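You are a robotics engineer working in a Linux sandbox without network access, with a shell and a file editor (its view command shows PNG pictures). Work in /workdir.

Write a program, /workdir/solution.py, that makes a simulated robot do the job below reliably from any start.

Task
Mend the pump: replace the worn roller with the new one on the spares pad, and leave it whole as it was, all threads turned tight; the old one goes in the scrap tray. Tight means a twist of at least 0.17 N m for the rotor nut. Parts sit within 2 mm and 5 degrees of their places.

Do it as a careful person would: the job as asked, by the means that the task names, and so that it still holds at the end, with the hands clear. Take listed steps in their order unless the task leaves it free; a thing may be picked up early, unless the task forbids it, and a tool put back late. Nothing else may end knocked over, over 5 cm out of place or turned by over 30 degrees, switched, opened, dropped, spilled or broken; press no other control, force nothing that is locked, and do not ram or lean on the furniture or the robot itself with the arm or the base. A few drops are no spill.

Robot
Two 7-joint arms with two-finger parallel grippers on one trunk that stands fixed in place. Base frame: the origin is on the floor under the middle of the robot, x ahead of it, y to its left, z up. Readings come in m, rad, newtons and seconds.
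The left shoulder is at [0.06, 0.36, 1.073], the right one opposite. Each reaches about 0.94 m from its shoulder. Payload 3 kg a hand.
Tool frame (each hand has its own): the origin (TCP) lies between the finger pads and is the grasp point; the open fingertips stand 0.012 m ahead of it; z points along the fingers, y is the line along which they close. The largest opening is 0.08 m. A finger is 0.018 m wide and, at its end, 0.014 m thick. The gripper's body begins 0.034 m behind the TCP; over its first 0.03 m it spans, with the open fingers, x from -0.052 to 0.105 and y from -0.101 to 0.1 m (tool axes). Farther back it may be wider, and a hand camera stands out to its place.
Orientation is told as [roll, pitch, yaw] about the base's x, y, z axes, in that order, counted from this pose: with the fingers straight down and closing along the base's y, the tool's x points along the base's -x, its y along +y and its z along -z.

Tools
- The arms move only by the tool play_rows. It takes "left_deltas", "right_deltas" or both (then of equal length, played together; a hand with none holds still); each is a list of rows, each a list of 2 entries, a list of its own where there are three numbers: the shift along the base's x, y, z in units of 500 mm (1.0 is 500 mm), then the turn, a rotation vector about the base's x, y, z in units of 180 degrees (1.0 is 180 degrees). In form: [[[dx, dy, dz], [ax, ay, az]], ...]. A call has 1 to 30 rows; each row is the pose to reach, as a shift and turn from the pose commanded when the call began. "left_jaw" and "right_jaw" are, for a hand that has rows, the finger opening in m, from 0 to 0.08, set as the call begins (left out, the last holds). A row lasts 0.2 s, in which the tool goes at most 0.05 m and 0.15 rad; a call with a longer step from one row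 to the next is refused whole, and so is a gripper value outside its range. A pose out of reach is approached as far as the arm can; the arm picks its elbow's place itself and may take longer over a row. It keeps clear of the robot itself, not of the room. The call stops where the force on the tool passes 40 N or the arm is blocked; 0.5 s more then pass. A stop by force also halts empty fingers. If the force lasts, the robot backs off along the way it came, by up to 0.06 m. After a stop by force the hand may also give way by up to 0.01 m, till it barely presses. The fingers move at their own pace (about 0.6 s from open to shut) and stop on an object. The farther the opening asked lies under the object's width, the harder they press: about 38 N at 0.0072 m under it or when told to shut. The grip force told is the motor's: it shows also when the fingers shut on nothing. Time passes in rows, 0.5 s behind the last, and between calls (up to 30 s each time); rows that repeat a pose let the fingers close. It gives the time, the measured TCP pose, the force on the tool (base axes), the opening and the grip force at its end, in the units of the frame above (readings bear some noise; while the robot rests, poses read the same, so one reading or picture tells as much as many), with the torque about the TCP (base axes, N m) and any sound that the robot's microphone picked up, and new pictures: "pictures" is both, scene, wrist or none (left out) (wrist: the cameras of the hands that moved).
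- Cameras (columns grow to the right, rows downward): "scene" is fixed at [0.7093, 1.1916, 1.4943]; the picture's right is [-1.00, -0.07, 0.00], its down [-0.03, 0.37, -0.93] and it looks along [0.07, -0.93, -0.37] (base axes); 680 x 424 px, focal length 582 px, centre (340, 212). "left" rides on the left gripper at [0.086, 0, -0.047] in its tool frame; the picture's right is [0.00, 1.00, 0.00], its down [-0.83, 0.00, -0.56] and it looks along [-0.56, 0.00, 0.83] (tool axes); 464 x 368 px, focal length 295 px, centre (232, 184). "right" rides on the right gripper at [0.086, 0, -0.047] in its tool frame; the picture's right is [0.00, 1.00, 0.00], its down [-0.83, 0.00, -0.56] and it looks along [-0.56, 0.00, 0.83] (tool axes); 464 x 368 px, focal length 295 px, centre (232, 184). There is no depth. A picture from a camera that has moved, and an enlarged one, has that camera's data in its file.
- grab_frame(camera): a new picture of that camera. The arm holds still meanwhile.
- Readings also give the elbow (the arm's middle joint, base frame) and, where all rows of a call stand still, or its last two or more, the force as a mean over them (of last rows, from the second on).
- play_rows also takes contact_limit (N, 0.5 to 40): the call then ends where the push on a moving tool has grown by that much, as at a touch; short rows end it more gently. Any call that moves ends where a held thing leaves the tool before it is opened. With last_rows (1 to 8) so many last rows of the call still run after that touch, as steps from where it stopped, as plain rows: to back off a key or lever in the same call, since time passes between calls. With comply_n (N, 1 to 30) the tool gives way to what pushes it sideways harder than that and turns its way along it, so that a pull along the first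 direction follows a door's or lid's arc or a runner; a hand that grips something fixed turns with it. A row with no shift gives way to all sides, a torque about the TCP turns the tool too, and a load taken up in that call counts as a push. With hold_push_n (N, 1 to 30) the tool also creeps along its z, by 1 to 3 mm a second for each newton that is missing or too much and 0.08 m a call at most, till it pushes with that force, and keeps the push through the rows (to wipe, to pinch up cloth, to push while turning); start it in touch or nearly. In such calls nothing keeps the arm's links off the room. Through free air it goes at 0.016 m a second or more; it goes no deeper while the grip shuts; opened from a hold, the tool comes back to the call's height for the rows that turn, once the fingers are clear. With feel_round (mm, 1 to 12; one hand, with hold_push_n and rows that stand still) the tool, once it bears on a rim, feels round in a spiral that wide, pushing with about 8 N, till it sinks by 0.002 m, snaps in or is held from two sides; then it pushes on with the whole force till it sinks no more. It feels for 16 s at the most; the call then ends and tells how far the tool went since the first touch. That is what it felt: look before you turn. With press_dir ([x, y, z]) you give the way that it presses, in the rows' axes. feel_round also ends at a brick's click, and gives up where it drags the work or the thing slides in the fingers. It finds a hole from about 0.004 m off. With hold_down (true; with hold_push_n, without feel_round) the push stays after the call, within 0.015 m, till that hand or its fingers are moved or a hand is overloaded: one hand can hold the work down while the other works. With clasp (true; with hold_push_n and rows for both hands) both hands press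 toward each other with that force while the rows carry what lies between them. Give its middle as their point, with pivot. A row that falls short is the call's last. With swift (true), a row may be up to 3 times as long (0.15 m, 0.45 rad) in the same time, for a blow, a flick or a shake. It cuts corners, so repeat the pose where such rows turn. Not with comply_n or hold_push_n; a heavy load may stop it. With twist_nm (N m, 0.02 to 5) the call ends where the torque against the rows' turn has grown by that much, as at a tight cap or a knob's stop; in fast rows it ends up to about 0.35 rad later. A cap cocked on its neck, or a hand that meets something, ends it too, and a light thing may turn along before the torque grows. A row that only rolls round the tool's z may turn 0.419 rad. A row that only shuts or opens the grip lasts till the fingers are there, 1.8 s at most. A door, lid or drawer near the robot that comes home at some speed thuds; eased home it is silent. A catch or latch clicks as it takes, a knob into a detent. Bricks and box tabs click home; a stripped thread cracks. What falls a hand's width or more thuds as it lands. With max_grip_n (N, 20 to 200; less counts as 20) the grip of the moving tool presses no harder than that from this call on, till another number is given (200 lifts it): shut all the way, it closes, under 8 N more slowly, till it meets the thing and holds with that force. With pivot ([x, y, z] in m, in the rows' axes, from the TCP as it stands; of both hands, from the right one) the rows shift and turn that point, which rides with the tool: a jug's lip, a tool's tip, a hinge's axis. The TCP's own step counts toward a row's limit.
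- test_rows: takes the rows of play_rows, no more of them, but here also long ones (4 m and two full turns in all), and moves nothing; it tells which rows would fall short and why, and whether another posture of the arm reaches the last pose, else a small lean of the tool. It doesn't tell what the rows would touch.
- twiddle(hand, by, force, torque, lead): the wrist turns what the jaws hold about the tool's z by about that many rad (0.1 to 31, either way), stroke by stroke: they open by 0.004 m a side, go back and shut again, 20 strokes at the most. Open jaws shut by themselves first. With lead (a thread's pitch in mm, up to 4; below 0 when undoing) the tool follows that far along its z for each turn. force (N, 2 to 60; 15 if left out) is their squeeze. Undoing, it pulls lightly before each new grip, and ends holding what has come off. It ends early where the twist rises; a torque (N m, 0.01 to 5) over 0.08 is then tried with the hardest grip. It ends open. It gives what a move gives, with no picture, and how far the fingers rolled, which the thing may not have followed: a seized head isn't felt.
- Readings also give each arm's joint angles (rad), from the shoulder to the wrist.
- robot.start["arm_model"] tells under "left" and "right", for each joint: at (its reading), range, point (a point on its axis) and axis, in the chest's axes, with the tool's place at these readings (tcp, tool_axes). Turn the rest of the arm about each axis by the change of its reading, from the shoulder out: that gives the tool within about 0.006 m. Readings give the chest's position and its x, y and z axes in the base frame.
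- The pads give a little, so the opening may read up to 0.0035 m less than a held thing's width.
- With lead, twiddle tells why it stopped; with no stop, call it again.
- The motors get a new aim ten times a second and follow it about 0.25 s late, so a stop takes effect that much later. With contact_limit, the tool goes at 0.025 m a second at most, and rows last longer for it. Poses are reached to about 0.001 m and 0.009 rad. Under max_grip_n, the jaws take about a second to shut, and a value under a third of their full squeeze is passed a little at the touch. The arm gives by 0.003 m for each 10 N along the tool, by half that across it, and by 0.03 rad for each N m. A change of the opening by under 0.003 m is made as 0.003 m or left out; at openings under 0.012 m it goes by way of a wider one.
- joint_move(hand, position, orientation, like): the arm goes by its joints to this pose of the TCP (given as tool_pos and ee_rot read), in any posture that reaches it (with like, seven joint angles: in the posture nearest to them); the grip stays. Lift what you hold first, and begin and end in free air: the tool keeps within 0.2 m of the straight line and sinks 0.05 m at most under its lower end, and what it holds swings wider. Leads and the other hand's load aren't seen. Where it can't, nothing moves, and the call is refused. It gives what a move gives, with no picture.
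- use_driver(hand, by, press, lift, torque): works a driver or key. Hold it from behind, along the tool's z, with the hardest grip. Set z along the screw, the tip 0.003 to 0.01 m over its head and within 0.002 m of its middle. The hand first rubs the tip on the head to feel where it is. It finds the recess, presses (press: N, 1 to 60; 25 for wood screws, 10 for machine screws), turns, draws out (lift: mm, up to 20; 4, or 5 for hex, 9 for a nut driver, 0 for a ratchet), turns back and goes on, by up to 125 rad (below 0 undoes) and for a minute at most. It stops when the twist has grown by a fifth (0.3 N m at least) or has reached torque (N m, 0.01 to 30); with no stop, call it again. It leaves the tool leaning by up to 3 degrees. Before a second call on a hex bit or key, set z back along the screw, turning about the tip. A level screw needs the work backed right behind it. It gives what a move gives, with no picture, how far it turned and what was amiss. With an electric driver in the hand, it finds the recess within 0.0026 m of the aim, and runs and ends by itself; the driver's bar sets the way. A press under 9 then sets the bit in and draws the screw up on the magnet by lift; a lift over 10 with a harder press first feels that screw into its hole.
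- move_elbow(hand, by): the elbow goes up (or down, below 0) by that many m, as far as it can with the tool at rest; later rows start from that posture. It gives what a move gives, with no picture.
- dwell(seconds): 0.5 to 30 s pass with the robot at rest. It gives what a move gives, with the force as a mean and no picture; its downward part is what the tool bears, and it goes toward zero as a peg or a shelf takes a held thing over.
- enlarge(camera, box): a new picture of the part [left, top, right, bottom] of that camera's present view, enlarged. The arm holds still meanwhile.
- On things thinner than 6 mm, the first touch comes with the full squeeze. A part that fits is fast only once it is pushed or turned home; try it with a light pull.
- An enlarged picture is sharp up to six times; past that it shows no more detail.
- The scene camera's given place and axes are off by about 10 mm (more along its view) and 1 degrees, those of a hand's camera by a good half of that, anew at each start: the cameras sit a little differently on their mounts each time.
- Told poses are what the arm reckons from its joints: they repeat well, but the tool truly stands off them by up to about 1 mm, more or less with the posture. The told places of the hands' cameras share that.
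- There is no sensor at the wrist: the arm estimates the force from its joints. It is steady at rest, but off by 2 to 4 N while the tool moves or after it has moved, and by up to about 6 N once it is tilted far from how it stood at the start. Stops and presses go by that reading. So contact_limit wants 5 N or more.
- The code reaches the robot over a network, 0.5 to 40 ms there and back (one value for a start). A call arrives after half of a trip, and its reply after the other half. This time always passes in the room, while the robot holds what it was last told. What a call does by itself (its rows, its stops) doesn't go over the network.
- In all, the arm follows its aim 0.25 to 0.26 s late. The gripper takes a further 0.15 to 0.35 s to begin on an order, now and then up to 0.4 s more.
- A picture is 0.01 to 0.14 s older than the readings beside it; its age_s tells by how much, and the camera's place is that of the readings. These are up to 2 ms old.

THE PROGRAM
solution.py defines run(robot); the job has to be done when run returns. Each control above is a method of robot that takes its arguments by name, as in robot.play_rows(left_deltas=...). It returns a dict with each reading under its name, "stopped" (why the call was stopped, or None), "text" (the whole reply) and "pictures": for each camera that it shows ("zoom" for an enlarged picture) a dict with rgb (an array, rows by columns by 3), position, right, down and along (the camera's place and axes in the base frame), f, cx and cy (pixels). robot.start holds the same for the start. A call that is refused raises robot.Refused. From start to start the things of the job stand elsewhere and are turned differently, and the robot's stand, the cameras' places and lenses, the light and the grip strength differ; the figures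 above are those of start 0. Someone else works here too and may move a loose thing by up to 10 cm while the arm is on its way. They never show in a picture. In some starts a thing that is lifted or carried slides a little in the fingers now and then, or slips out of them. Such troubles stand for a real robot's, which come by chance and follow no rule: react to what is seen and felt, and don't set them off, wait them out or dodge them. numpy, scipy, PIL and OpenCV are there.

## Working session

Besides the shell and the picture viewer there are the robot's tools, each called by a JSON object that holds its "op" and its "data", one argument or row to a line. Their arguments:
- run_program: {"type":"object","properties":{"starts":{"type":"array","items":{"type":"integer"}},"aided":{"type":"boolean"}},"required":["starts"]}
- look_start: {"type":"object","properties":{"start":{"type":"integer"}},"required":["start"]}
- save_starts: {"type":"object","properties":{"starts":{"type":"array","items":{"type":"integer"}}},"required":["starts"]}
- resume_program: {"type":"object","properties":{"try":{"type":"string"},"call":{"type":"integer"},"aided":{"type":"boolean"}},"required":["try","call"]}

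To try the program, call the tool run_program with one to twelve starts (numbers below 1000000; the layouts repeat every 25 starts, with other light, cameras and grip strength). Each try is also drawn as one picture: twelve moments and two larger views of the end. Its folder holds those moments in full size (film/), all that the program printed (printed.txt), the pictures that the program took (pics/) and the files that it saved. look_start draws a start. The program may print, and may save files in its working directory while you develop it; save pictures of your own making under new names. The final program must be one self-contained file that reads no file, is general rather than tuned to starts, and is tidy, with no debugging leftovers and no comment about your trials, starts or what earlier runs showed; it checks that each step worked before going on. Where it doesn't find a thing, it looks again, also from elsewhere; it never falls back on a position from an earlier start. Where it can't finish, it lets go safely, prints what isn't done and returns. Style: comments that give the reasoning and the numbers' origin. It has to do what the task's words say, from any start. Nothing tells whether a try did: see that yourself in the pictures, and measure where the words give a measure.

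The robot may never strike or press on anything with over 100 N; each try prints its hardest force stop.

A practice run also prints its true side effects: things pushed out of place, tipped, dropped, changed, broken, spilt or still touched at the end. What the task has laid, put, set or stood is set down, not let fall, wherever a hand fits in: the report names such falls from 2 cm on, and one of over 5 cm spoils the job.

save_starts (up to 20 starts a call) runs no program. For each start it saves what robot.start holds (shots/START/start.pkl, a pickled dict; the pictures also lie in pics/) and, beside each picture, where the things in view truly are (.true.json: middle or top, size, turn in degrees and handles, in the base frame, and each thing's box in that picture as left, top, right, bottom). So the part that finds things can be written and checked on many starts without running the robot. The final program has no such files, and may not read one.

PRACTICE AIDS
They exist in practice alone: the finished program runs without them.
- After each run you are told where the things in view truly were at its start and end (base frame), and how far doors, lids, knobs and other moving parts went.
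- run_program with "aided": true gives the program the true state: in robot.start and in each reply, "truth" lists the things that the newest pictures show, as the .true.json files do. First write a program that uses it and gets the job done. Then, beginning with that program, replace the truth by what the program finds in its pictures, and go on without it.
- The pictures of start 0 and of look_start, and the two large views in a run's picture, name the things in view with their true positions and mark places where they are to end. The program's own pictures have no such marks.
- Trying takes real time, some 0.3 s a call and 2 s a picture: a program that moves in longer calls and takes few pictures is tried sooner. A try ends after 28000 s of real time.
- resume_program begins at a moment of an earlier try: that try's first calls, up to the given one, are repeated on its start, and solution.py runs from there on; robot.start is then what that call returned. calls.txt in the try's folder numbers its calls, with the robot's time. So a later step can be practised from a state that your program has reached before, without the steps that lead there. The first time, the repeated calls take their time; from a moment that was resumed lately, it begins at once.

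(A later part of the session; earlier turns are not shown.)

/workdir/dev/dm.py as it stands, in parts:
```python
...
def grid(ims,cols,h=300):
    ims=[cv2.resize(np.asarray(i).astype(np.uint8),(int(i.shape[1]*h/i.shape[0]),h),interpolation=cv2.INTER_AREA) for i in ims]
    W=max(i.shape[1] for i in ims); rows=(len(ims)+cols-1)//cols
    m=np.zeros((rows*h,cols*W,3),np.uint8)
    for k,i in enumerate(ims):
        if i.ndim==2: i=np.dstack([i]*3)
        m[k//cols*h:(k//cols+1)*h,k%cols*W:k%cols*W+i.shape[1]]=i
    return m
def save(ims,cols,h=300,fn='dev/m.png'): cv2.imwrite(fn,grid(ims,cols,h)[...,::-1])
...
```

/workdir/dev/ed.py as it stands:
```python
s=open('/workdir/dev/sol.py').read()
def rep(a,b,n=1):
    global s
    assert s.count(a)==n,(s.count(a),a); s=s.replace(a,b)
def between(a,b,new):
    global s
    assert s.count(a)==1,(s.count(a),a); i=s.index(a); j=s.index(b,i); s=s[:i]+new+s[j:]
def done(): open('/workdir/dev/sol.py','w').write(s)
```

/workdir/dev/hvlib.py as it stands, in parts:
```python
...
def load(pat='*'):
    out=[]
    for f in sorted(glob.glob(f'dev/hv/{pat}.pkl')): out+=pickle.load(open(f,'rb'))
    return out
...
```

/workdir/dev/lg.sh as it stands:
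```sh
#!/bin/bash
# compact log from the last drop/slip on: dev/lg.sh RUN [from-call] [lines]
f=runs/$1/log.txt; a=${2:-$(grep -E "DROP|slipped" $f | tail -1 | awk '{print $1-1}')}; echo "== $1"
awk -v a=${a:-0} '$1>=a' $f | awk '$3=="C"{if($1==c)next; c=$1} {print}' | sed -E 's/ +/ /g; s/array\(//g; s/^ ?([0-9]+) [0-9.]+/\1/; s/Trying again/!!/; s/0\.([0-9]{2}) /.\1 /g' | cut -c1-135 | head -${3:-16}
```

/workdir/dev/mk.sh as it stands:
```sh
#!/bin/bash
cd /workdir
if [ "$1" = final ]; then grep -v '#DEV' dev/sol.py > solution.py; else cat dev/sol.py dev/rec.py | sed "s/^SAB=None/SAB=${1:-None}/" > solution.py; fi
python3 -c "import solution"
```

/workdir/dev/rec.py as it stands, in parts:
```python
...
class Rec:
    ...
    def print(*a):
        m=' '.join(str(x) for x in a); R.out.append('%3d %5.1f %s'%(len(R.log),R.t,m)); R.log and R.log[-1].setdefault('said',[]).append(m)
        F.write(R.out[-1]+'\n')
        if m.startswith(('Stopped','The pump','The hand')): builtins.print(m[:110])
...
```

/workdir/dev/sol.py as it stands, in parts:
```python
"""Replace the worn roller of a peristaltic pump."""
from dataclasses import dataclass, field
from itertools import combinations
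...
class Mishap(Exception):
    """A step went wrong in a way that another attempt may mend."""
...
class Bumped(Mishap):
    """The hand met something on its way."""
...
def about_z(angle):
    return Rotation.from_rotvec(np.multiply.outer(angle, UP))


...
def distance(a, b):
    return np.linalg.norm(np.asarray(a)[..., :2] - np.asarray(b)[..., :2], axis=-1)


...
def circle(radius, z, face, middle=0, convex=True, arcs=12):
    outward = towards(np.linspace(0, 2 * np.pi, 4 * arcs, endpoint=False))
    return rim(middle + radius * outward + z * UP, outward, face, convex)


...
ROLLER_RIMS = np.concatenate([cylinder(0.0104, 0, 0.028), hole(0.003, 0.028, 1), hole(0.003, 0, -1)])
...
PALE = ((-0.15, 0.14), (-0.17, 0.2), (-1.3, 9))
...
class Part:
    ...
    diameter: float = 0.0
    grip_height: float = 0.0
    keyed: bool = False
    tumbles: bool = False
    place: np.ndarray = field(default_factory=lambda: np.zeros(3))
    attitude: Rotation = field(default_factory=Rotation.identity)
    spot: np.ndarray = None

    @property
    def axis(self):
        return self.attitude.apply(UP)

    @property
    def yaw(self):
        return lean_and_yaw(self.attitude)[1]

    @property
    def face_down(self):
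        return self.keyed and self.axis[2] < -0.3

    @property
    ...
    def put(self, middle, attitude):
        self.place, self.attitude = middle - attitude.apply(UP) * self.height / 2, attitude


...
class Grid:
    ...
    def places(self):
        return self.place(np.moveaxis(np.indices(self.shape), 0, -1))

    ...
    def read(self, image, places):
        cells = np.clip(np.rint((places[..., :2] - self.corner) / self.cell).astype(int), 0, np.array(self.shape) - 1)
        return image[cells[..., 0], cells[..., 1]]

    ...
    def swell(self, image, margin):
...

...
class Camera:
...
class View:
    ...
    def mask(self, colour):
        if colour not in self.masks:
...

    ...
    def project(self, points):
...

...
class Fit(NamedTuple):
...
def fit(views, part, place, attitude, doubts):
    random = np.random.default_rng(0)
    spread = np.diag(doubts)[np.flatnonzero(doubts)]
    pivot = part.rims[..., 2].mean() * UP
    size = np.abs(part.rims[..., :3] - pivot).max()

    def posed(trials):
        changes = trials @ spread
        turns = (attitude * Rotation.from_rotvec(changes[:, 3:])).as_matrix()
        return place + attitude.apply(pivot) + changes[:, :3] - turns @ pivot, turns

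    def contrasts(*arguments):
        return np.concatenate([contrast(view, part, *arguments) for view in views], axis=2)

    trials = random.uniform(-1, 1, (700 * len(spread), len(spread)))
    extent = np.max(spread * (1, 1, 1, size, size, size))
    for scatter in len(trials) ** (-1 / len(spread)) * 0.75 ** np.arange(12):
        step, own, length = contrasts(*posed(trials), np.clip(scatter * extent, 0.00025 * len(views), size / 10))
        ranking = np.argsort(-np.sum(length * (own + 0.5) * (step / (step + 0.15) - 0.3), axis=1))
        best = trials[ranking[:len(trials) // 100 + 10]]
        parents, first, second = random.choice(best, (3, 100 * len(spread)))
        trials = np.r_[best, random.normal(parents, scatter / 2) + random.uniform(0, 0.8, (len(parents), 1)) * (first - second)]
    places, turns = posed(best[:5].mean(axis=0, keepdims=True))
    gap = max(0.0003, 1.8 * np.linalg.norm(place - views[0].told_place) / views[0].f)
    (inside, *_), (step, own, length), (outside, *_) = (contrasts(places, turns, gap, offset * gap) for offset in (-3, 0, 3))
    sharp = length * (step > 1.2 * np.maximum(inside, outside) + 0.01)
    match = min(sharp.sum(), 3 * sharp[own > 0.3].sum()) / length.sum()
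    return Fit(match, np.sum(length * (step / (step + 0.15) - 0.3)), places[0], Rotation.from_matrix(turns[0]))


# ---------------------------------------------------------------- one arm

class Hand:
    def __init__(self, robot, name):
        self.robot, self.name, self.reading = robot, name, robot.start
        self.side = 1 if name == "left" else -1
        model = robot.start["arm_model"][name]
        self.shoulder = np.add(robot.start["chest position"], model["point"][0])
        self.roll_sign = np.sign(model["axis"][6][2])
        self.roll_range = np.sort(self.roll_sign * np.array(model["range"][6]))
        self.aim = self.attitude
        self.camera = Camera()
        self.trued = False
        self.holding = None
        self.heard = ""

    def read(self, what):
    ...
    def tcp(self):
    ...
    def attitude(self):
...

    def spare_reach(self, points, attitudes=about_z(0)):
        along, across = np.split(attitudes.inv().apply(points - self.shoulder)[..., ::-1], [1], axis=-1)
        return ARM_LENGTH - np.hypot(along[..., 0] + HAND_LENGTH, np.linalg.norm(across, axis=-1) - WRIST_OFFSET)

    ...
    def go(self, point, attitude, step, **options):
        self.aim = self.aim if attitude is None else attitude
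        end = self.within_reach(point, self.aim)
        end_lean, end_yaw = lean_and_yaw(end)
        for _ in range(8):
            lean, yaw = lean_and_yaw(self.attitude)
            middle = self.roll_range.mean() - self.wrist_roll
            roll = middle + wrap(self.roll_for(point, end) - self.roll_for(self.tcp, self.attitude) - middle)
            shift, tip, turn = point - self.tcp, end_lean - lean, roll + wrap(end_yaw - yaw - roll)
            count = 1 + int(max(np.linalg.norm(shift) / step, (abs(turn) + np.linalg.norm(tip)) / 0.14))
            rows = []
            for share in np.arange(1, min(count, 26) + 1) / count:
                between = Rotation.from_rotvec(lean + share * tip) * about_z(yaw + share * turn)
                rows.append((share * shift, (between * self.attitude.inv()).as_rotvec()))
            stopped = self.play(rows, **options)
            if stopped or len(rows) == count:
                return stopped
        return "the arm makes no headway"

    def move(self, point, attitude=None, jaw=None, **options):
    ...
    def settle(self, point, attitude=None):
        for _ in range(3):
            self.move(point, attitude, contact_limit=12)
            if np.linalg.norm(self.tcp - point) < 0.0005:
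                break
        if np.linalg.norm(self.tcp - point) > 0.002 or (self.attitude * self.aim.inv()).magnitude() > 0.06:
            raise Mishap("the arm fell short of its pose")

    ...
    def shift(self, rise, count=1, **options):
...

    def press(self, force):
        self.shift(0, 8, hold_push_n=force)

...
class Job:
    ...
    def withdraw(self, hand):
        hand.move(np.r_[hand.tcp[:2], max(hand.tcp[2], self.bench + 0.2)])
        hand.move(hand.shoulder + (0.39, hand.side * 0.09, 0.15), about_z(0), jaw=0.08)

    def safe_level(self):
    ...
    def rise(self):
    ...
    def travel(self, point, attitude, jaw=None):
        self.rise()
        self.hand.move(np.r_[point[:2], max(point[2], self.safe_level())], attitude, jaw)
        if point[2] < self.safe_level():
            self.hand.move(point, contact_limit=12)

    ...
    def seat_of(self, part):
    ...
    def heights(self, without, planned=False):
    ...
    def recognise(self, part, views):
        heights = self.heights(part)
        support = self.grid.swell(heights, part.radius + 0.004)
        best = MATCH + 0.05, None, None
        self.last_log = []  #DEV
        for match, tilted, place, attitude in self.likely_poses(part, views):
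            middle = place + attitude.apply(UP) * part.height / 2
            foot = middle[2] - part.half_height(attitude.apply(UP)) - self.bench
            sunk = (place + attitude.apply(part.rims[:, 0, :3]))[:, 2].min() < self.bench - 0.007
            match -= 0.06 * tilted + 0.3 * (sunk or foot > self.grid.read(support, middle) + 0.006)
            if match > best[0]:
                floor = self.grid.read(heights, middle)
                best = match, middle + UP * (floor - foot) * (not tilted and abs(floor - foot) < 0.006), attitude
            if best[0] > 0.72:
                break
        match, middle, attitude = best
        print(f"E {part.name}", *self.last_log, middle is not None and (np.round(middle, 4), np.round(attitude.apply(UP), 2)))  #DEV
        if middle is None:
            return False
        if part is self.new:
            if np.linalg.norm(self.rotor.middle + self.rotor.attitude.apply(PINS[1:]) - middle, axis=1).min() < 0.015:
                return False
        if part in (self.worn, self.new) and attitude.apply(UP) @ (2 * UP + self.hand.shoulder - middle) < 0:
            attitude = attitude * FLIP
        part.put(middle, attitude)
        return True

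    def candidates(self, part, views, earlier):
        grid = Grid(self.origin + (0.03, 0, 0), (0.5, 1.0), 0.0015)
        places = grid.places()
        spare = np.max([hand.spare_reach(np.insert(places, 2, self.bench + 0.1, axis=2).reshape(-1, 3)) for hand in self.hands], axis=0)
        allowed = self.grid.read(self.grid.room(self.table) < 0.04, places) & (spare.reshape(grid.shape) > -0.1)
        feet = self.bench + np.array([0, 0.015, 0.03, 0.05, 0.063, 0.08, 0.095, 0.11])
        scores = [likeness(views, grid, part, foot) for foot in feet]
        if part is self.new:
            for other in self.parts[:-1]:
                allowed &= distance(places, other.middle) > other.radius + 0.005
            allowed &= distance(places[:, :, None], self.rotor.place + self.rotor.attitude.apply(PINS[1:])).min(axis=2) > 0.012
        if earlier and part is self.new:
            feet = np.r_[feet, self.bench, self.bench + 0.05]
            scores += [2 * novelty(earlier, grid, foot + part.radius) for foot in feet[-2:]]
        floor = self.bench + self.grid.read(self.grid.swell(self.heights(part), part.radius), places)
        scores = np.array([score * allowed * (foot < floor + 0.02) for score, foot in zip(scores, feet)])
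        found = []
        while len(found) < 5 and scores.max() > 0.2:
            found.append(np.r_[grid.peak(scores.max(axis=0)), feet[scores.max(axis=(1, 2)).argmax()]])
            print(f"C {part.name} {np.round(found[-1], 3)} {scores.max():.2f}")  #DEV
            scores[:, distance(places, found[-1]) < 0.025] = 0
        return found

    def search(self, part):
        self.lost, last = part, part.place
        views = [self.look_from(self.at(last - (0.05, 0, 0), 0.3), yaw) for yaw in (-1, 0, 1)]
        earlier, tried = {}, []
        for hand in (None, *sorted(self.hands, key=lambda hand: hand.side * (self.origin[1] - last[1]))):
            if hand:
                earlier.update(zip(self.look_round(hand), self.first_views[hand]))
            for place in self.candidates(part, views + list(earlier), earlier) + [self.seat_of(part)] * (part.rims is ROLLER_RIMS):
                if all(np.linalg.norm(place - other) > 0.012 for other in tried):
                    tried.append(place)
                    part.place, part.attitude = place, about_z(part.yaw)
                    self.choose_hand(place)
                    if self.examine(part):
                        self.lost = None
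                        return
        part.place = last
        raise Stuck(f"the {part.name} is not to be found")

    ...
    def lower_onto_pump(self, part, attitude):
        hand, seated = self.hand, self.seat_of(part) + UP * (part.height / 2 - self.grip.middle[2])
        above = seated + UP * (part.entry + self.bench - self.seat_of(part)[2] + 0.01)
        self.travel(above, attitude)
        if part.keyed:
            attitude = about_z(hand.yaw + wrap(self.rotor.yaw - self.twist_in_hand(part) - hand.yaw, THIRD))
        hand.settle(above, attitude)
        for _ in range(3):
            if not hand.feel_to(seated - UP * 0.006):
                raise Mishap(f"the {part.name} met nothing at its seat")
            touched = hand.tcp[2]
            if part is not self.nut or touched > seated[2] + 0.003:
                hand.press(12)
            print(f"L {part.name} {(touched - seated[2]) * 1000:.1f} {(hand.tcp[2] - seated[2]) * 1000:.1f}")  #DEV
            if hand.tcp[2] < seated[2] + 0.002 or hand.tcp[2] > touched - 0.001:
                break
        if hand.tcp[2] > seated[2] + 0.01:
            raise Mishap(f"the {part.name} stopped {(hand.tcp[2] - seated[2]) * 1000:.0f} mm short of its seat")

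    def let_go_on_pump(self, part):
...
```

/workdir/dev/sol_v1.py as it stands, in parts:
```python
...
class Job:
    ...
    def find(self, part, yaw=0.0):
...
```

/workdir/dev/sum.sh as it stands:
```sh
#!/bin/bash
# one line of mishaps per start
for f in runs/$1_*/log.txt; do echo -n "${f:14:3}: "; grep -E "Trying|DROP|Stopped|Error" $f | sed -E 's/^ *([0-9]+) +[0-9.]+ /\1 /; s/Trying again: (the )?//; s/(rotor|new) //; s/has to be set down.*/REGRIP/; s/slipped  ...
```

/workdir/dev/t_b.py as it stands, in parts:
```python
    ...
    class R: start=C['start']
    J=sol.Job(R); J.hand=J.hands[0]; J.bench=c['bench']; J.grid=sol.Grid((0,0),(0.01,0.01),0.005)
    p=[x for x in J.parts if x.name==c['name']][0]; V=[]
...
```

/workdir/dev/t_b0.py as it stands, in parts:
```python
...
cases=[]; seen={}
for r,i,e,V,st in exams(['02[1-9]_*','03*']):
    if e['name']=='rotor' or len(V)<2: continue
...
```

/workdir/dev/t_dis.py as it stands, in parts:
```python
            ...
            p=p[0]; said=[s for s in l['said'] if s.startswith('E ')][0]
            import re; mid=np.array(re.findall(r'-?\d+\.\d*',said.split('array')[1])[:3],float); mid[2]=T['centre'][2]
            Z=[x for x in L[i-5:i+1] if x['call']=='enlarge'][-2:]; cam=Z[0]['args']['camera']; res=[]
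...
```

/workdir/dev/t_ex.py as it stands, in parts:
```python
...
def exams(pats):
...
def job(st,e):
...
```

```bash
cd /workdir; python3 - <<'E'
import pickle,numpy as np
D=pickle.load(open('runs/027_start178/data.pkl','rb')); L=D['log']; print(D['start']['arm_model']['left']['range'])
last=None
for i,l in enumerate(L[:306]):
    r=l['rep']
    if 'left_joint angles' not in r: continue
    q=np.array(r['left_joint angles'])
    if last is None or abs(q-last)[:3].max()>0.5 or i>294: print(i,l['tag'][:14],(r.get('stopped') or '')[:20],r['left_tool_pos'],np.round(r['left_ee_rot'],2),np.round(q,2),np.round(r['left_elbow'],2)); last=q
print(L[304]['rep']['text'][:200])
for run,a,b in (('027_start174',168,187),('026_start162',212,234)):
    L=pickle.load(open('runs/%s/data.pkl'%run,'rb'))['log']; print(run,[s for l in L for s in l.get('said',[]) if s.startswith('true')])
    for l in L[a:b]:
        r=l['rep']; h='left' if 'left_deltas' in l['args'] or l['args'].get('camera')=='left' else 'right'
        if l['call']=='play_rows' and r[h+'_finger_gap']<0.025: print(h,r[h+'_tool_pos'],r[h+'_ee_rot'],r[h+'_finger_gap'],r[h+'_wrist_force'],(r['stopped'] or '')[:12])
E
```

```text
[[-2.86234, 2.86234], [-1.72788, 1.72788], [-2.86234, 2.86234], [0.10472, 3.03687], [-2.86234, 2.86234], [-0.57596, 3.12414], [-3.64774, 2.07694]]
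0 find the pump   [0.6133, 0.3365, 1.2986] [0. 0. 0.] [0.04 0.03 0.   1.44 0.   1.67 0.04] [0.15 0.36 1.39]
1 find the pump   [0.4497, 0.4503, 1.2226] [0. 0. 0.] [-0.06 -0.5  -0.13  2.18 -0.06  1.46 -0.17] [-0.02  0.37  1.39]
18 find the pump   [0.6722, 0.3868, 1.0796] [ 0.  -0.   1.2] [ 0.05  0.19 -0.1   1.8   0.02  1.16  1.14] [0.2  0.36 1.37]
34 take the guard  [0.7036, 0.1206, 1.0795] [-0.    0.    3.14] [-0.1   0.5   0.59  1.44 -0.28  1.28 -2.63] [0.27 0.34 1.32]
45 take the guard  [0.6581, 0.4954, 1.1014] [ 0. -0. -0.] [-0.14  0.18 -0.08  1.76  0.01  1.2  -0.23] [0.19 0.39 1.37]
55 undo the rotor  [0.7026, 0.1207, 0.99] [-0.    0.    2.44] [-0.22  0.61  0.72  1.57 -0.44  1.12 -3.24] [0.3  0.36 1.3 ]
59 undo the rotor  [0.7032, 0.121, 0.9912] [ 0.   -0.    1.48] [ 0.46  0.5  -0.13  1.58  0.06  1.07  1.8 ] [0.26 0.27 1.31]
61 undo the rotor  [0.702, 0.1214, 0.9908] [ 0.01 -0.    2.49] [-0.2   0.6   0.7   1.57 -0.41  1.13 -3.2 ] [0.3  0.35 1.3 ]
66 undo the rotor  [0.703, 0.1211, 0.9913] [ 0.   -0.    1.53] [ 0.48  0.5  -0.15  1.58  0.07  1.07  1.85] [0.26 0.27 1.31]
68 undo the rotor  [0.7015, 0.1201, 0.9916] [ 0.   -0.    2.51] [-0.19  0.6   0.68  1.57 -0.4   1.12 -3.18] [0.3  0.35 1.3 ]
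73 undo the rotor  [0.703, 0.1208, 0.9934] [ 0.   -0.01  1.55] [ 0.48  0.5  -0.15  1.58  0.08  1.08  1.86] [0.26 0.27 1.31]
75 undo the rotor  [0.7026, 0.1206, 0.9926] [-0.   -0.    2.52] [-0.18  0.59  0.67  1.57 -0.4   1.12 -3.18] [0.3  0.35 1.3 ]
80 undo the rotor  [0.7028, 0.121, 0.9941] [-0.    0.    1.56] [ 0.48  0.49 -0.16  1.58  0.09  1.07  1.86] [0.26 0.27 1.31]
82 undo the rotor  [0.7021, 0.1206, 0.9942] [-0.    0.01  2.52] [-0.18  0.58  0.67  1.58 -0.39  1.1  -3.18] [0.29 0.35 1.3 ]
85 undo the rotor  [0.703, 0.1211, 0.9948] [ 0.   -0.01  1.57] [ 0.49  0.5  -0.16  1.58  0.08  1.08  1.88] [0.26 0.27 1.31]
87 undo the rotor  [0.7023, 0.1209, 0.9957] [-0.   -0.    2.51] [-0.18  0.59  0.66  1.57 -0.39  1.13 -3.19] [0.3  0.35 1.3 ]
90 undo the rotor  [0.703, 0.1213, 0.9963] [ 0.   -0.    1.56] [ 0.49  0.49 -0.16  1.58  0.08  1.08  1.87] [0.26 0.27 1.31]
92 undo the rotor  [0.7028, 0.1205, 0.9961] [0.   0.   2.52] [-0.18  0.59  0.66  1.57 -0.39  1.12 -3.19] [0.29 0.35 1.3 ]
97 undo the rotor  [0.7029, 0.1211, 0.997] [-0.01 -0.    1.56] [ 0.49  0.49 -0.16  1.58  0.08  1.07  1.87] [0.26 0.27 1.31]
99 undo the rotor  [0.7028, 0.1205, 0.9974] [-0.01  0.    2.51] [-0.17  0.58  0.66  1.57 -0.39  1.12 -3.19] [0.29 0.35 1.3 ]
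104 undo the rotor  [0.7028, 0.121, 0.9974] [ 0.   -0.    1.56] [ 0.49  0.49 -0.16  1.58  0.08  1.08  1.87] [0.26 0.27 1.31]
109 undo the rotor  [0.8062, 0.1584, 1.0218] [ 0.03 -0.   -2.  ] [ 0.07  0.84  0.35  0.98 -0.26  1.33 -1.64] [0.34 0.31 1.23]
127 take the rotor  [0.6662, 0.3034, 1.0225] [0. 0. 0.] [ 0.09  0.23  0.    1.9  -0.    1.01  0.1 ] [0.21 0.35 1.36]
150 put the worn r  [0.6682, -0.0807, 0.9187] [-0. -0. -0.] [ 0.52  0.81  0.15  1.25 -0.13  1.09  0.68] [0.3  0.21 1.23]
166 fit the new ro  [0.7843, 0.2441, 1.0214] [ 0.  -0.  -0.8] [ 0.02  0.65  0.2   1.26 -0.13  1.24 -0.58] [0.32 0.34 1.28]
185 fit the new ro  [0.6302, 0.271, 1.0497] [ 0.  -0.   0.8] [ 0.14  0.11  0.01  1.99 -0.    1.04  0.96] [0.17 0.34 1.38]
199 fit the new ro  [0.6231, 0.2818, 1.02] [-0.35  0.02  1.64] [ 1.85 -1.24 -1.38  2.22 -1.49  1.33 -3.65] [0.22 0.62 1.19]
207 fit the new ro  [0.59, 0.2788, 1.1704] [ 0. -0.  0.] [ 1.75 -0.6  -1.29  1.88 -0.58  1.47  0.58] [0.17 0.5  1.35]
211 fit the new ro  [0.7784, 0.2512, 1.0496] [0.   0.01 0.79] [ 2.67 -0.86 -2.12  1.21 -0.7   1.44  1.26] [0.33 0.42 1.25]
267 refit the roto  [0.6662, 0.3031, 1.0215] [ 0.   -0.   -0.81] [ 2.08 -0.81 -1.7   1.85 -0.84  1.28 -0.19] [0.24 0.53 1.28]
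278 refit the roto  [0.7021, 0.1213, 1.0234] [0.   0.   0.11] [ 2.68 -0.81 -1.99  1.5  -0.75  1.33  0.87] [0.32 0.41 1.27]
295 refit and tigh  [0.8011, 0.1601, 1.0229] [-0.   -0.    0.63] [ 2.86 -1.23 -1.73  0.91 -1.21  1.66  1.24] [0.37 0.37 1.17]
297 refit and tigh  [0.804, 0.1629, 1.0226] [-0.01 -0.    0.47] [ 2.86 -1.29 -1.62  0.88 -1.33  1.7   1.08] [0.38 0.37 1.16]
299 refit and tigh  [0.8069, 0.1644, 1.0231] [-0.01 -0.01  0.17] [ 2.86 -1.3  -1.61  0.88 -1.33  1.7   0.78] [0.38 0.37 1.16]
300 refit and tigh  [0.811, 0.1659, 1.0032] [ 0.   -0.02 -0.44] [ 2.86 -1.32 -1.62  0.89 -1.35  1.67  0.17] [0.38 0.37 1.15]
302 refit and tigh  [0.8147, 0.1677, 0.9881] [ 0.01 -0.02 -0.84] [ 2.85 -1.38 -1.56  0.88 -1.44  1.68 -0.23] [0.38 0.37 1.13]
303 refit and tigh  [0.8176, 0.1689, 0.9754] [ 0.01 -0.01 -1.16] [ 2.86 -1.4  -1.57  0.88 -1.44  1.66 -0.56] [0.38 0.37 1.13]
304 refit and tigh  [0.819, 0.1709, 0.9647] [ 0.02 -0.01 -1.43] [ 2.85 -1.41 -1.57  0.89 -1.45  1.65 -0.83] [0.38 0.37 1.12]
305 refit and tigh  [0.819, 0.1717, 0.9719] [ 0.02 -0.   -1.62] [ 2.86 -1.4  -1.57  0.87 -1.44  1.66 -1.02] [0.38 0.37 1.13]
t: 502.5
left_tool_pos: [0.819, 0.1709, 0.9647]
left_ee_rot: [0.016, -0.01, -1.431]
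left_wrist_force: [1.4, 0.8, 1.2]
left_torque: [-0.03, 0.12, 0.21]
left_finger_gap: 0.0352
left_finger_force: 0.0
le
027_start174 ['true [-0.57 -0.01 -0.  ]', 'true [ 0.02 -0.59 -0.  ]']
left [0.7724, 0.1415, 0.898] [0.004, 0.0, -1.571] 0.0201 [0.0, 0.5, 0.2] 
left [0.7722, 0.1417, 1.0314] [0.004, 0.0, -1.571] 0.0201 [-0.8, 0.6, 0.6] 
left [0.6763, 0.0184, 1.0321] [-0.001, -0.002, -0.002] 0.0201 [0.3, 0.5, 1.1] 
left [0.6753, 0.0189, 1.004] [-0.002, -0.002, 0.016] 0.0201 [-0.4, 0.5, 0.7] 
left [0.6753, 0.019, 1.0041] [-0.002, -0.002, 0.007] 0.0201 [-0.4, 0.6, 0.9] 
left [0.6752, 0.0194, 0.9932] [0.0, 0.0, 0.007] 0.0201 [-0.3, 0.6, 0.8] stopped in r
left [0.6757, 0.0194, 0.9927] [0.0, -0.004, 0.007] 0.0201 [-3.1, 3.0, 11.5] 
026_start162 ['true [ 0.09 -0.08 -0.  ]']
right [0.6421, 0.0271, 0.8967] [0.0, -0.002, -1.045] 0.0197 [-2.8, 0.6, 1.3] 
right [0.6411, 0.0269, 1.0303] [-0.002, 0.005, -1.045] 0.0197 [0.5, 0.8, -0.5] 
right [0.6752, -0.0781, 1.031] [0.0, 0.0, 0.002] 0.0197 [-2.1, 1.3, 1.2] 
right [0.676, -0.079, 1.0039] [0.0, 0.0, -0.002] 0.0197 [-2.1, -1.8, 2.1] 
right [0.676, -0.0791, 1.0037] [0.0, 0.0, 0.009] 0.0197 [-2.0, -1.7, 2.3] 
right [0.6743, -0.0789, 1.0031] [0.0, 0.0, 0.007] 0.0197 [-1.6, -1.3, 0.3] 
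right [0.6756, -0.0792, 1.0044] [0.0, 0.0, -0.002] 0.0197 [-2.3, -0.4, -1.2] 
right [0.6755, -0.0793, 0.9927] [-0.002, 0.002, -0.002] 0.0197 [-3.5, -1.4, -0.9] stopped in r
right [0.6756, -0.0795, 0.9919] [0.0, -0.002, -0.002] 0.0197 [-7.3, -3.5, 11.6] 
```

```bash
cd /workdir; dev/lg.sh 027_start178 177 12; python3 - <<'E'
import pickle,numpy as np
D=pickle.load(open('runs/027_start178/data.pkl','rb')); L=D['log']
for i,l in list(enumerate(L))[187:208]:
    r=l['rep']
    if l['call']=='play_rows': print(i,len(l['args']['left_deltas']),(r.get('stopped') or '')[:20],np.round(r['left_tool_pos'],3),np.round(r['left_ee_rot'],2),np.round(r['left_joint angles'],2),r['left_finger_gap'])
E
```

```text
== 027_start178
177 !!: the new roller slipped out of the fingers.
185 C new roller [.63 0.271 0.9 ] 0.36
189 E new roller 38:10 42:14 64:16 59:17 54:14 58:18 ([0.6243, 0.2869, 0.9035]), [0.98, 0.02, 0.19]))
189 true [0.782, 0.251, 0.884] tilt 0 yaw 159.0 ok
189 P new roller [0.613 0.287 0.906] [180. 56. -2.] cost 1.43 1.43
192 M new roller [0.6404 0.2799 0.9062] d[ 2.4 -7.3] yaw -3.121 q0.55
197 gap 0.0 26.3
198 !!: the fingers missed the new roller.
204 E new roller 36:13 35:12 51:14 47:11 46:10 52:15 False
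204 true [0.782, 0.251, 0.884] tilt 0 yaw 159.0 REJECTED
211 C new roller [0.779 0.252 .87 ] 0.37
215 E new roller 85:23 ([0.7822, 0.2516, 0.8841]), [0., 0., 1.]))
187 12  [0.631 0.27  1.049] [-0.   0.  -0.8] [ 0.07  0.11  0.08  1.99 -0.01  1.05 -0.64] 0.0798
189 24  [0.582 0.285 1.021] [-0.02  0.99  3.14] [-0.13 -0.1   0.22  2.4  -2.58  0.16 -0.48] 0.0312
190 3  [0.581 0.286 0.927] [-0.03  0.98  3.14] [-0.09  0.09  0.23  2.44 -2.74  0.39 -0.32] 0.0312
192 1  [0.596 0.278 0.918] [-0.03  0.98  3.14] [-0.08  0.15  0.23  2.39 -2.72  0.41 -0.35] 0.0312
193 1  [0.596 0.28  0.919] [-0.03  0.98  3.14] [-0.09  0.15  0.23  2.39 -2.72  0.4  -0.34] 0.0312
194 1  [0.596 0.278 0.919] [-0.03  0.98  3.14] [-0.08  0.15  0.23  2.39 -2.71  0.4  -0.35] 0.0312
195 16  [0.614 0.279 0.906] [-0.03  0.98  3.14] [-0.09  0.22  0.22  2.33 -2.73  0.42 -0.35] 0.0312
196 2  [0.614 0.279 0.906] [-0.03  0.98  3.14] [-0.09  0.22  0.22  2.33 -2.73  0.42 -0.35] 0.0
197 2  [0.614 0.279 0.906] [-0.03  0.98  3.14] [-0.09  0.22  0.22  2.33 -2.73  0.42 -0.35] 0.031
198 3  [0.614 0.28  1.021] [-0.03  0.98  3.14] [-0.09 -0.    0.18  2.3  -2.48  0.16 -0.61] 0.031
199 24  [0.623 0.282 1.02 ] [-0.35  0.02  1.64] [ 1.85 -1.24 -1.38  2.22 -1.49  1.33 -3.65] 0.08
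201 26  [0.626 0.279 1.02 ] [ 0.04 -0.01 -1.31] [ 1.96 -0.95 -1.52  2.01 -1.01  1.33 -0.52] 0.08
202 4  [0.626 0.28  1.021] [-0.    0.01 -0.8 ] [ 1.99 -0.87 -1.57  1.98 -0.91  1.32 -0.07] 0.08
204 1  [0.626 0.28  1.05 ] [ 0.  -0.  -0.8] [ 1.96 -0.85 -1.52  1.95 -0.87  1.36 -0.09] 0.08
205 4  [0.59  0.28  1.169] [ 0.  0. -1.] [ 1.86 -0.82 -1.25  1.86 -0.77  1.6  -0.29] 0.08
207 8  [0.59  0.279 1.17 ] [ 0. -0.  0.] [ 1.75 -0.6  -1.29  1.88 -0.58  1.47  0.58] 0.08
```

```bash
cd /workdir; cat > dev/t_v3.py <<'E'
"""overlay the logged result of an examine: python3 dev/t_v3.py 027_178:189 ..."""
import sys,re; sys.path.insert(0,'dev')
from t_ex import *
from scipy.spatial.transform import Rotation as Ro
want=[w.split(':') for w in sys.argv[1:]]; ims=[]
for r,i,e,V,st in exams(sorted({'%s_*%s'%tuple(w[0].split('_')) for w in want})):
    if [r,str(i)] not in want: continue
    J=job(st,e); p=[x for x in J.parts+[J.rotor] if x.name==e['name']][0]
    line=[l for l in open('runs/%s_start%s/log.txt'%tuple(r.split('_'))) if re.match(r' *%d +\S+ E '%i,l)][0]
    n=np.array(re.findall(r'-?\d+\.\d*',line[line.find('array'):]),float)
    for v in V:
        im=np.ascontiguousarray(np.clip(v.rgb*1.3,0,255).astype('u1'))
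        if 'array' in line:
            p.put(n[:3],Ro.align_vectors(n[3:],sol.UP)[0])
            for x,y in v.project(p.place+p.attitude.apply(p.rims[p.rims[:,0,12]==0][...,:3].reshape(-1,3))): cv2.circle(im,(int(x),int(y)),1,(255,0,0),-1)
        ims.append(im)
dm.save(ims,6,200)
E
python3 dev/t_v3.py 027_178:189 027_179:378 027_179:387
```

```text
(no output)
```

View /workdir/dev/m.png

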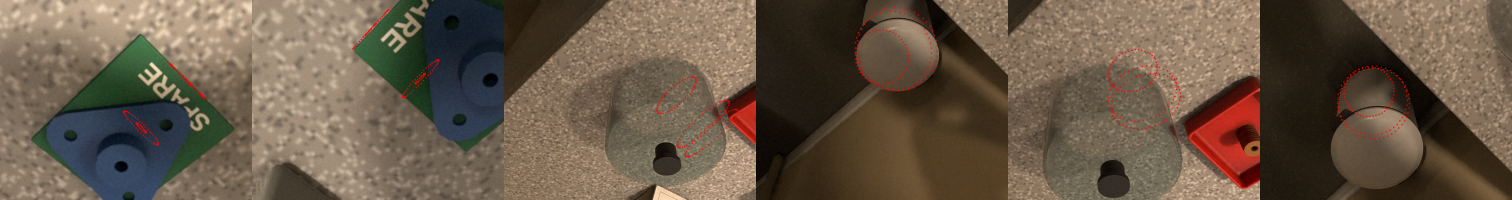

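```bash
cd /workdir; cat > dev/t_in.py <<'E'
import sys,re,pickle,glob,numpy as np,cv2; sys.path.insert(0,'dev')
import sol
from scipy.spatial.transform import Rotation as Ro
from collections import defaultdict
S=defaultdict(list)
def col(v,p,place,att):
    pivot=p.rims[...,2].mean()*sol.UP; inner=place+(pivot+0.6*(p.rims[...,:3]-pivot))@att.as_matrix().T
    return cv2.remap(v.mask(p.colour),np.float32(v.project(inner)),None,cv2.INTER_LINEAR).mean()
for r in sorted(glob.glob('runs/02[3-7]_*/data.pkl')):
    D=pickle.load(open(r,'rb')); L=D['log']
    class R: start=D['start']
    J=sol.Job(R)
    def view(z):
        c=sol.Camera(); c.mount=z['mount']; c.white=z['white']; return sol.View(z['rep']['pictures']['zoom'],c)
    for i,l in enumerate(L):
        for s in l.get('said',[]):
            if s[:2] not in('M ','E ') or l['call']!='enlarge': continue
            p=[x for x in J.parts+[J.rotor] if s[2:].startswith(x.name)][0]; tag='%s_%s:%d'%(r[6:8],r[-12:-9],i+1)
            if s[0]=='M':
                n=np.array(re.findall(r'-?\d+\.\d*',s),float)
                if n[-1]>0.6: S['M',p.name].append((col(view(l),p,n[:3],sol.about_z(n[-2])),tag))
            elif 'array' in s and not p.keyed:
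                n=np.array(re.findall(r'-?\d+\.\d*',s[s.find('array'):]),float); p.put(n[:3],Ro.align_vectors(n[3:],sol.UP)[0])
                T=l['exam']['truth']; ok=bool(T) and min(np.linalg.norm(t['centre']-n[:3]) for t in T)<0.012
                S['E' if ok else 'X',p.name].append((min(col(view(z),p,p.place,p.attitude) for z in [x for x in L[i-5:i+1] if x['call']=='enlarge'][-2:]),tag))
for k,v in sorted(S.items()):
    v.sort(reverse=k[0]=='X'); print(*k,len(v),'med %.2f'%np.median([a for a,_ in v]),*['%.2f(%s)'%x for x in v[:5]])
E
python3 dev/t_in.py
```

```text
E guard 53 med 1.00 0.12(27_177:333) 0.12(27_181:341) 0.14(24_125:61) 0.16(26_168:339) 0.17(27_175:45)
E new roller 77 med 0.96 0.33(25_161:172) 0.84(25_153:189) 0.85(23_141:397) 0.88(23_141:420) 0.88(23_141:375)
E rotor nut 63 med 0.80 0.47(26_167:273) 0.52(27_176:236) 0.58(26_167:351) 0.59(26_167:372) 0.60(26_167:331)
E worn roller 46 med 0.82 0.57(27_177:161) 0.62(25_154:159) 0.75(25_156:161) 0.76(26_155:184) 0.76(26_171:158)
M guard 222 med 1.00 0.00(23_125:71) 0.12(27_177:36) 0.12(27_175:47) 0.12(25_152:36) 0.13(23_125:36)
M new roller 100 med 0.99 0.54(26_159:172) 0.56(25_159:172) 0.77(26_164:219) 0.77(24_129:216) 0.78(24_141:342)
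M rotor 178 med 0.91 0.48(25_153:138) 0.56(25_153:174) 0.56(25_153:164) 0.59(27_167:144) 0.60(26_167:137)
M rotor nut 129 med 0.83 0.18(27_180:126) 0.39(23_125:157) 0.41(23_125:178) 0.53(23_141:404) 0.74(25_158:235)
M rotor plate 175 med 0.93 0.68(27_178:272) 0.75(24_141:171) 0.77(23_141:172) 0.78(23_141:194) 0.82(25_157:261)
M worn roller 45 med 0.99 0.41(23_141:262) 0.55(24_141:261) 0.78(24_125:188) 0.87(27_181:144) 0.92(24_135:239)
X guard 3 med 0.00 0.00(27_179:429) 0.00(27_179:387) 0.00(27_179:378)
X new roller 10 med 0.98 1.00(26_162:189) 0.99(24_129:237) 0.99(24_129:233) 0.99(24_129:241) 0.98(24_141:373)
```

```bash
cd /workdir; sed -i "s/reverse=k\[0\]=='X'/reverse=False/; s/02\[3-7\]_\*/\"+sys.argv[1]+\"/; s/glob.glob('runs\/\"/glob.glob('runs\/'/; s/+\"\/data.pkl'/+'\/data.pkl'/" dev/t_in.py; python3 dev/t_in.py '027_start178' | grep X; python3 dev/t_in.py '02[34]_start12[59]' | grep X; python3 dev/t_v3.py 025_161:172 024_129:233 024_141:373
```

```text
X new roller 1 med 0.15 0.15(27_178:189)
X new roller 3 med 0.99 0.99(24_129:241) 0.99(24_129:233) 0.99(24_129:237)
```

View /workdir/dev/m.png

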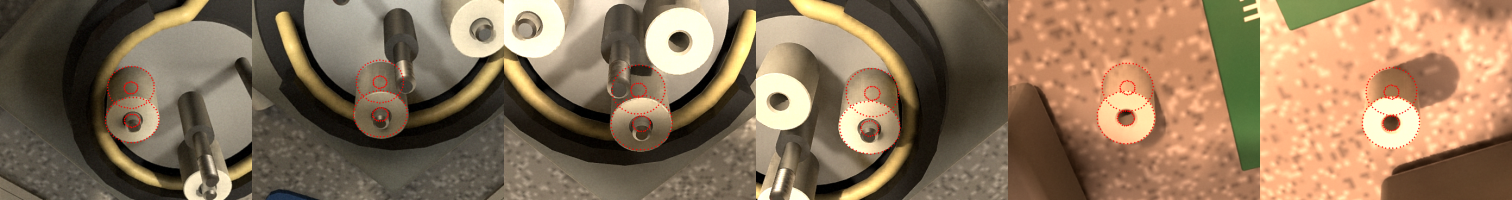

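```bash
cd /workdir; cat > solution.py <<'E'
import numpy as np
def run(robot):
    s=robot.start
    def show(r): print(r['t'],r['stopped'],r['left_tool_pos'],r['left_ee_rot'],r['left_wrist_force'],r['left_joint angles'])
    show(s)
    if s['left_finger_gap']<0.025:
        r=robot.play_rows(left_deltas=[[[0,0,0],[0,0,0]]]*8,hold_push_n=12,feel_round=3); show(r); print(r['text'][-260:])
        r=robot.play_rows(left_deltas=[[[0,0,0],[0,0,0]]]*2,left_jaw=0.031); show(r)
    else:
        r=robot.joint_move(hand='left',position=[0.45,0.45,1.223],orientation=[0,0,0],like=[0.059,-0.051,-0.005,1.744,0.0,1.449,0.054]); show(r)
E
```

```text
(no output)
```

{"op": "resume_program", "data": {
  "try": "027_start174",
  "call": 187,
  "aided": true
}}

```text
start 174: the program ran to its end; ended at 323 s after 2 calls; force stops 0; side effects: none; picture: runs/028_start174/film.png
truly, at the start (base frame, m): roller middle [0.717, 0.044, 0.947], turned -90.0 degrees; roller middle [0.717, -0.004, 0.947], turned -90.0 degrees; roller middle [0.773, 0.141, 0.884], turned 175.0 degrees; rotor plate middle [0.696, 0.02, 0.969], turned -90.0 degrees; rotor nut middle [0.703, 0.02, 0.984], turned -90.0 degrees; pump guard middle [0.703, 0.02, 0.972], turned -90.0 degrees; worn roller middle [0.675, 0.02, 0.947], turned -90.0 degrees; scrap top [0.668, -0.18, 0.874], turned -90.0 degrees; scrap tray middle [0.668, -0.18, 0.882], turned -90.0 degrees
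truly, at the end (base frame, m): roller middle [0.717, 0.044, 0.947], turned -90.0 degrees; roller middle [0.675, 0.02, 0.947], turned -96.0 degrees; rotor plate middle [0.837, 0.22, 0.878], turned -90.0 degrees; rotor nut middle [0.734, 0.211, 0.877], turned 108.0 degrees; pump guard middle [0.658, 0.388, 0.922], turned -90.0 degrees; worn roller middle [0.67, -0.18, 0.888], turned -90.0 degrees; scrap top [0.668, -0.18, 0.874], turned -90.0 degrees; peristaltic pump middle [0.695, 0.02, 0.93], turned -90.0 degrees; spares pad middle [0.658, 0.2, 0.871], turned -90.0 degrees; scrap tray middle [0.668, -0.18, 0.882], turned -90.0 degrees; leaflet middle [1.002, 0.121, 1.003], turned -97.0 degrees
truly, parts that move: left lab cupboard door turns from 0 (shut) to 108 (open) degrees: 0 at the start, 0 to 0 on the way, 0 at the end; right lab cupboard door turns from 0 (shut) to 108 (open) degrees: 0 at the start, 0 to 0 on the way, 0 at the end
318.3 None [0.6756, 0.0195, 0.9928] [0.0, -0.003, 0.007] [-3.1, 3.0, 11.5] [0.363, 0.557, 0.182, 1.489, -0.108, 1.103, 0.572]
321.6 stopped in row 8 (left hand): it sank and bears again, or is held from two sides; the commanded pose is now the measured one [0.6745, 0.02, 0.961] [-0.017, -0.038, 0.0] [0.5, -0.5, 2.2] [0.36, 0.562, 0.178, 1.576, -0.117, 0.972, 0.572]
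h: [-0.0011, 0.0006, -0.0318]
chest position: [-0.0002, -0.0002, 1.073]
chest axes: [[1.0, 0.0, 0.0], [0.0, 1.0, 0.0], [0.0, 0.0, 1.0]]
stopped in row 8 (left hand): it sank and bears again, or is held from two sides; the commanded pose is now the measured one
322.9 None [0.6745, 0.02, 0.961] [-0.017, -0.038, 0.0] [0.8, -0.8, 1.2] [0.36, 0.562, 0.178, 1.576, -0.117, 0.972, 0.572]
```

{"op": "resume_program", "data": {
  "try": "027_start178",
  "call": 212,
  "aided": true
}}

```text
start 178: the program ran to its end; ended at 363 s after 1 calls; force stops 0; side effects: none; picture: runs/029_start178/film.png
truly, at the start (base frame, m): roller middle [0.717, 0.144, 0.947], turned -90.0 degrees; roller middle [0.717, 0.096, 0.947], turned -90.0 degrees; roller middle [0.786, 0.242, 0.884], turned 120.0 degrees; rotor plate middle [0.696, 0.12, 0.969], turned -90.0 degrees; rotor nut middle [0.703, 0.12, 0.984], turned -90.0 degrees; pump guard middle [0.703, 0.12, 0.972], turned -90.0 degrees; worn roller middle [0.675, 0.12, 0.947], turned -90.0 degrees; scrap top [0.668, -0.08, 0.874], turned -90.0 degrees; scrap tray middle [0.668, -0.08, 0.882], turned -90.0 degrees; peristaltic pump middle [0.695, 0.12, 0.93], turned -90.0 degrees; spares pad middle [0.658, 0.3, 0.871], turned -90.0 degrees
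truly, at the end (base frame, m): roller middle [0.717, 0.144, 0.947], turned -90.0 degrees; roller middle [0.717, 0.096, 0.947], turned -90.0 degrees; roller middle [0.782, 0.251, 0.884], turned 159.0 degrees; rotor plate middle [0.661, 0.303, 0.881], turned -97.0 degrees; rotor nut middle [0.835, 0.168, 0.877], turned -66.0 degrees; pump guard middle [0.659, 0.496, 0.922], turned -90.0 degrees; worn roller middle [0.669, -0.081, 0.888], turned -89.0 degrees; scrap top [0.668, -0.08, 0.874], turned -90.0 degrees; spares pad middle [0.658, 0.3, 0.871], turned -90.0 degrees
truly, parts that move: left lab cupboard door turns from 0 (shut) to 108 (open) degrees: 0 at the start, 0 to 0 on the way, 0 at the end; right lab cupboard door turns from 0 (shut) to 108 (open) degrees: 0 at the start, 0 to 0 on the way, 0 at the end
357.2 None [0.7782, 0.2512, 1.0496] [0.0, 0.007, 0.791] [0.0, 0.2, 1.4] [2.669, -0.857, -2.117, 1.211, -0.703, 1.436, 1.258]
362.6 None [0.4499, 0.4493, 1.2228] [0.0, -0.006, 0.0] [1.5, 1.2, 0.9] [-0.22, -0.501, -0.005, 2.183, -0.002, 1.456, -0.223]
```

```bash
cd /workdir; python3 - <<'E'
exec(open('/workdir/dev/ed.py').read())
between("    sharp = length * (step > 1.2","    return Fit(",'''    sharp = length * (step > 1.2 * np.maximum(inside, outside) + 0.01)
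    coloured = np.reshape(sharp * (own > 0.3), (len(views), -1)).sum(axis=1) * len(views)
    match = min(sharp.sum(), 3 * coloured.min()) / length.sum()
    if part.colour is PALE:
        body = places[0] + (pivot + 0.6 * (part.rims[..., :3] - pivot)) @ turns[0].T
        match = min(match, *(2 * cv2.remap(view.mask(PALE), np.float32(view.project(body)), None, cv2.INTER_LINEAR).mean()
                             for view in views))
''')
rep("""        self.roll_sign = np.sign""","""        self.rest = self.shoulder + (0.39, self.side * 0.09, 0.15)
        self.roll_sign = np.sign""")
rep("""    def spare_reach(self""","""    @property
    def wound_up(self):
        return abs(self.read("joint angles")[[0, 2]]).max() > 1.4

    def spare_reach(self""")
rep("""            middle = self.roll_range.mean() - self.wrist_roll
""","""            *_, forearm, bend, _ = self.read("joint angles")
            middle = self.roll_range.mean() - self.wrist_roll - self.roll_sign * forearm * np.cos(bend)
""")
rep("""        hand.move(hand.shoulder + (0.39, hand.side * 0.09, 0.15), about_z(0), jaw=0.08)
""","""        hand.move(hand.rest, about_z(0), jaw=None if hand.holding else 0.08)
        if hand.wound_up:
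            print("UNWIND", hand.read("joint angles"))  #DEV
            with suppress(self.robot.Refused):
                hand.reading = self.robot.joint_move(hand=hand.name, position=list(hand.rest), orientation=[0, 0, 0],
                                                     like=list(self.robot.start[f"{hand.name}_joint angles"]))
""")
rep("from dataclasses import","from contextlib import suppress\nfrom dataclasses import")
rep("""        self.rise()
        self.hand.move(np.r_[point[:2], max""","""        self.rise()
        if self.hand.wound_up:
            self.withdraw(self.hand)
        self.hand.move(np.r_[point[:2], max""")
rep('raise Mishap("the arm fell short','raise Bumped("the arm fell short')
rep("""    def press(self, force):
        self.shift(0, 8, hold_push_n=force)""","""    def press(self, force, **options):
        self.shift(0, 8, hold_push_n=force, **options)""")
rep("""                break
        if hand.tcp[2] > seated[2] + 0.01:
""","""                break
        if hand.tcp[2] > seated[2] + 0.01 and part is self.new:
            hand.press(12, feel_round=3)
            print("FEEL", hand.reading["stopped"], hand.tcp - seated)  #DEV
        if hand.tcp[2] > seated[2] + 0.01:
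""")
rep("support = self.grid.swell(heights, part.radius + 0.004)","support = self.grid.swell(heights * self.table, part.radius + 0.004)")
rep("self.grid.swell(self.heights(part), part.radius), places)","self.grid.swell(self.heights(part) * self.table, part.radius), places)")
rep("""        scores = np.array([score * allowed * (foot < floor + 0.02) for score, foot in zip(scores, feet)])
""","""        scores = np.array([score * (allowed & (score > 0.2) & (foot < floor + 0.02)) for score, foot in zip(scores, feet)])
        if part is self.lost and not earlier:
            scores /= 1 + distance(places, part.place) / 0.2
""")
rep("and scores.max() > 0.2:","and scores.any():")
rep("earlier) + [self.seat_of(part)] * (part.rims is ROLLER_RIMS):","earlier) + [self.seat_of(part), last]:")
done()
E
sed -i 's/J.hand=J.hands\[0\];/J.hand=J.hands[0]; J.table=True;/' dev/t_b.py; sed -i 's/J.bench=e\[.bench.\];/& J.table=True;/' dev/t_ex.py; sed -i "s/'02\[1-9\]_\*','03\*'/'02[1-7]_*'/; s/            L=pickle/            if not os.path.exists(r+'\/data.pkl'): continue\n&/" dev/t_b0.py dev/t_ex.py; python3 dev/t_b0.py; export OMP_NUM_THREADS=1 OPENBLAS_NUM_THREADS=1; python3 dev/t_b.py sol guard,nut,plate > /tmp/a.txt & python3 dev/t_b.py sol roller > /tmp/b.txt; wait; cat /tmp/a.txt /tmp/b.txt
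```

```text
Counter({('rotor plate', 0): 49, ('new roller', 0): 49, ('guard', 0): 48, ('worn roller', 0): 44, ('rotor nut', 0): 41, ('rotor plate', 3): 6, ('guard', None): 4, ('rotor nut', 2): 4, ('rotor nut', 3): 3, ('new roller', 2): 3, ('worn roller', None): 2, ('new roller', 3): 2, ('rotor plate', None): 2, ('rotor plate', 1): 2, ('new roller', None): 2})
sol guard,nut,plate good 148/153 q [53. 74. 83.] null [0, 0, 34, 40] 179s
   ('21_129:567', False, 37) ('22_125:141', (8, 0), 97) ('23_125:212', False, 56) ('24_129:60', (6, 11), 62) ('26_167:273', False, 46)
sol roller good 97/98 q [57.  77.6 89. ] null [0, 0, 37, 41] 56s
   ('24_129:273', False, 44)
```

```bash
cd /workdir; dev/mk.sh; sed -i 's/"Trying|DROP|Stopped|Error"/"Trying|DROP|Stopped|Error|UNWIND|FEEL"/' dev/sum.sh
```

```text
(no output)
```

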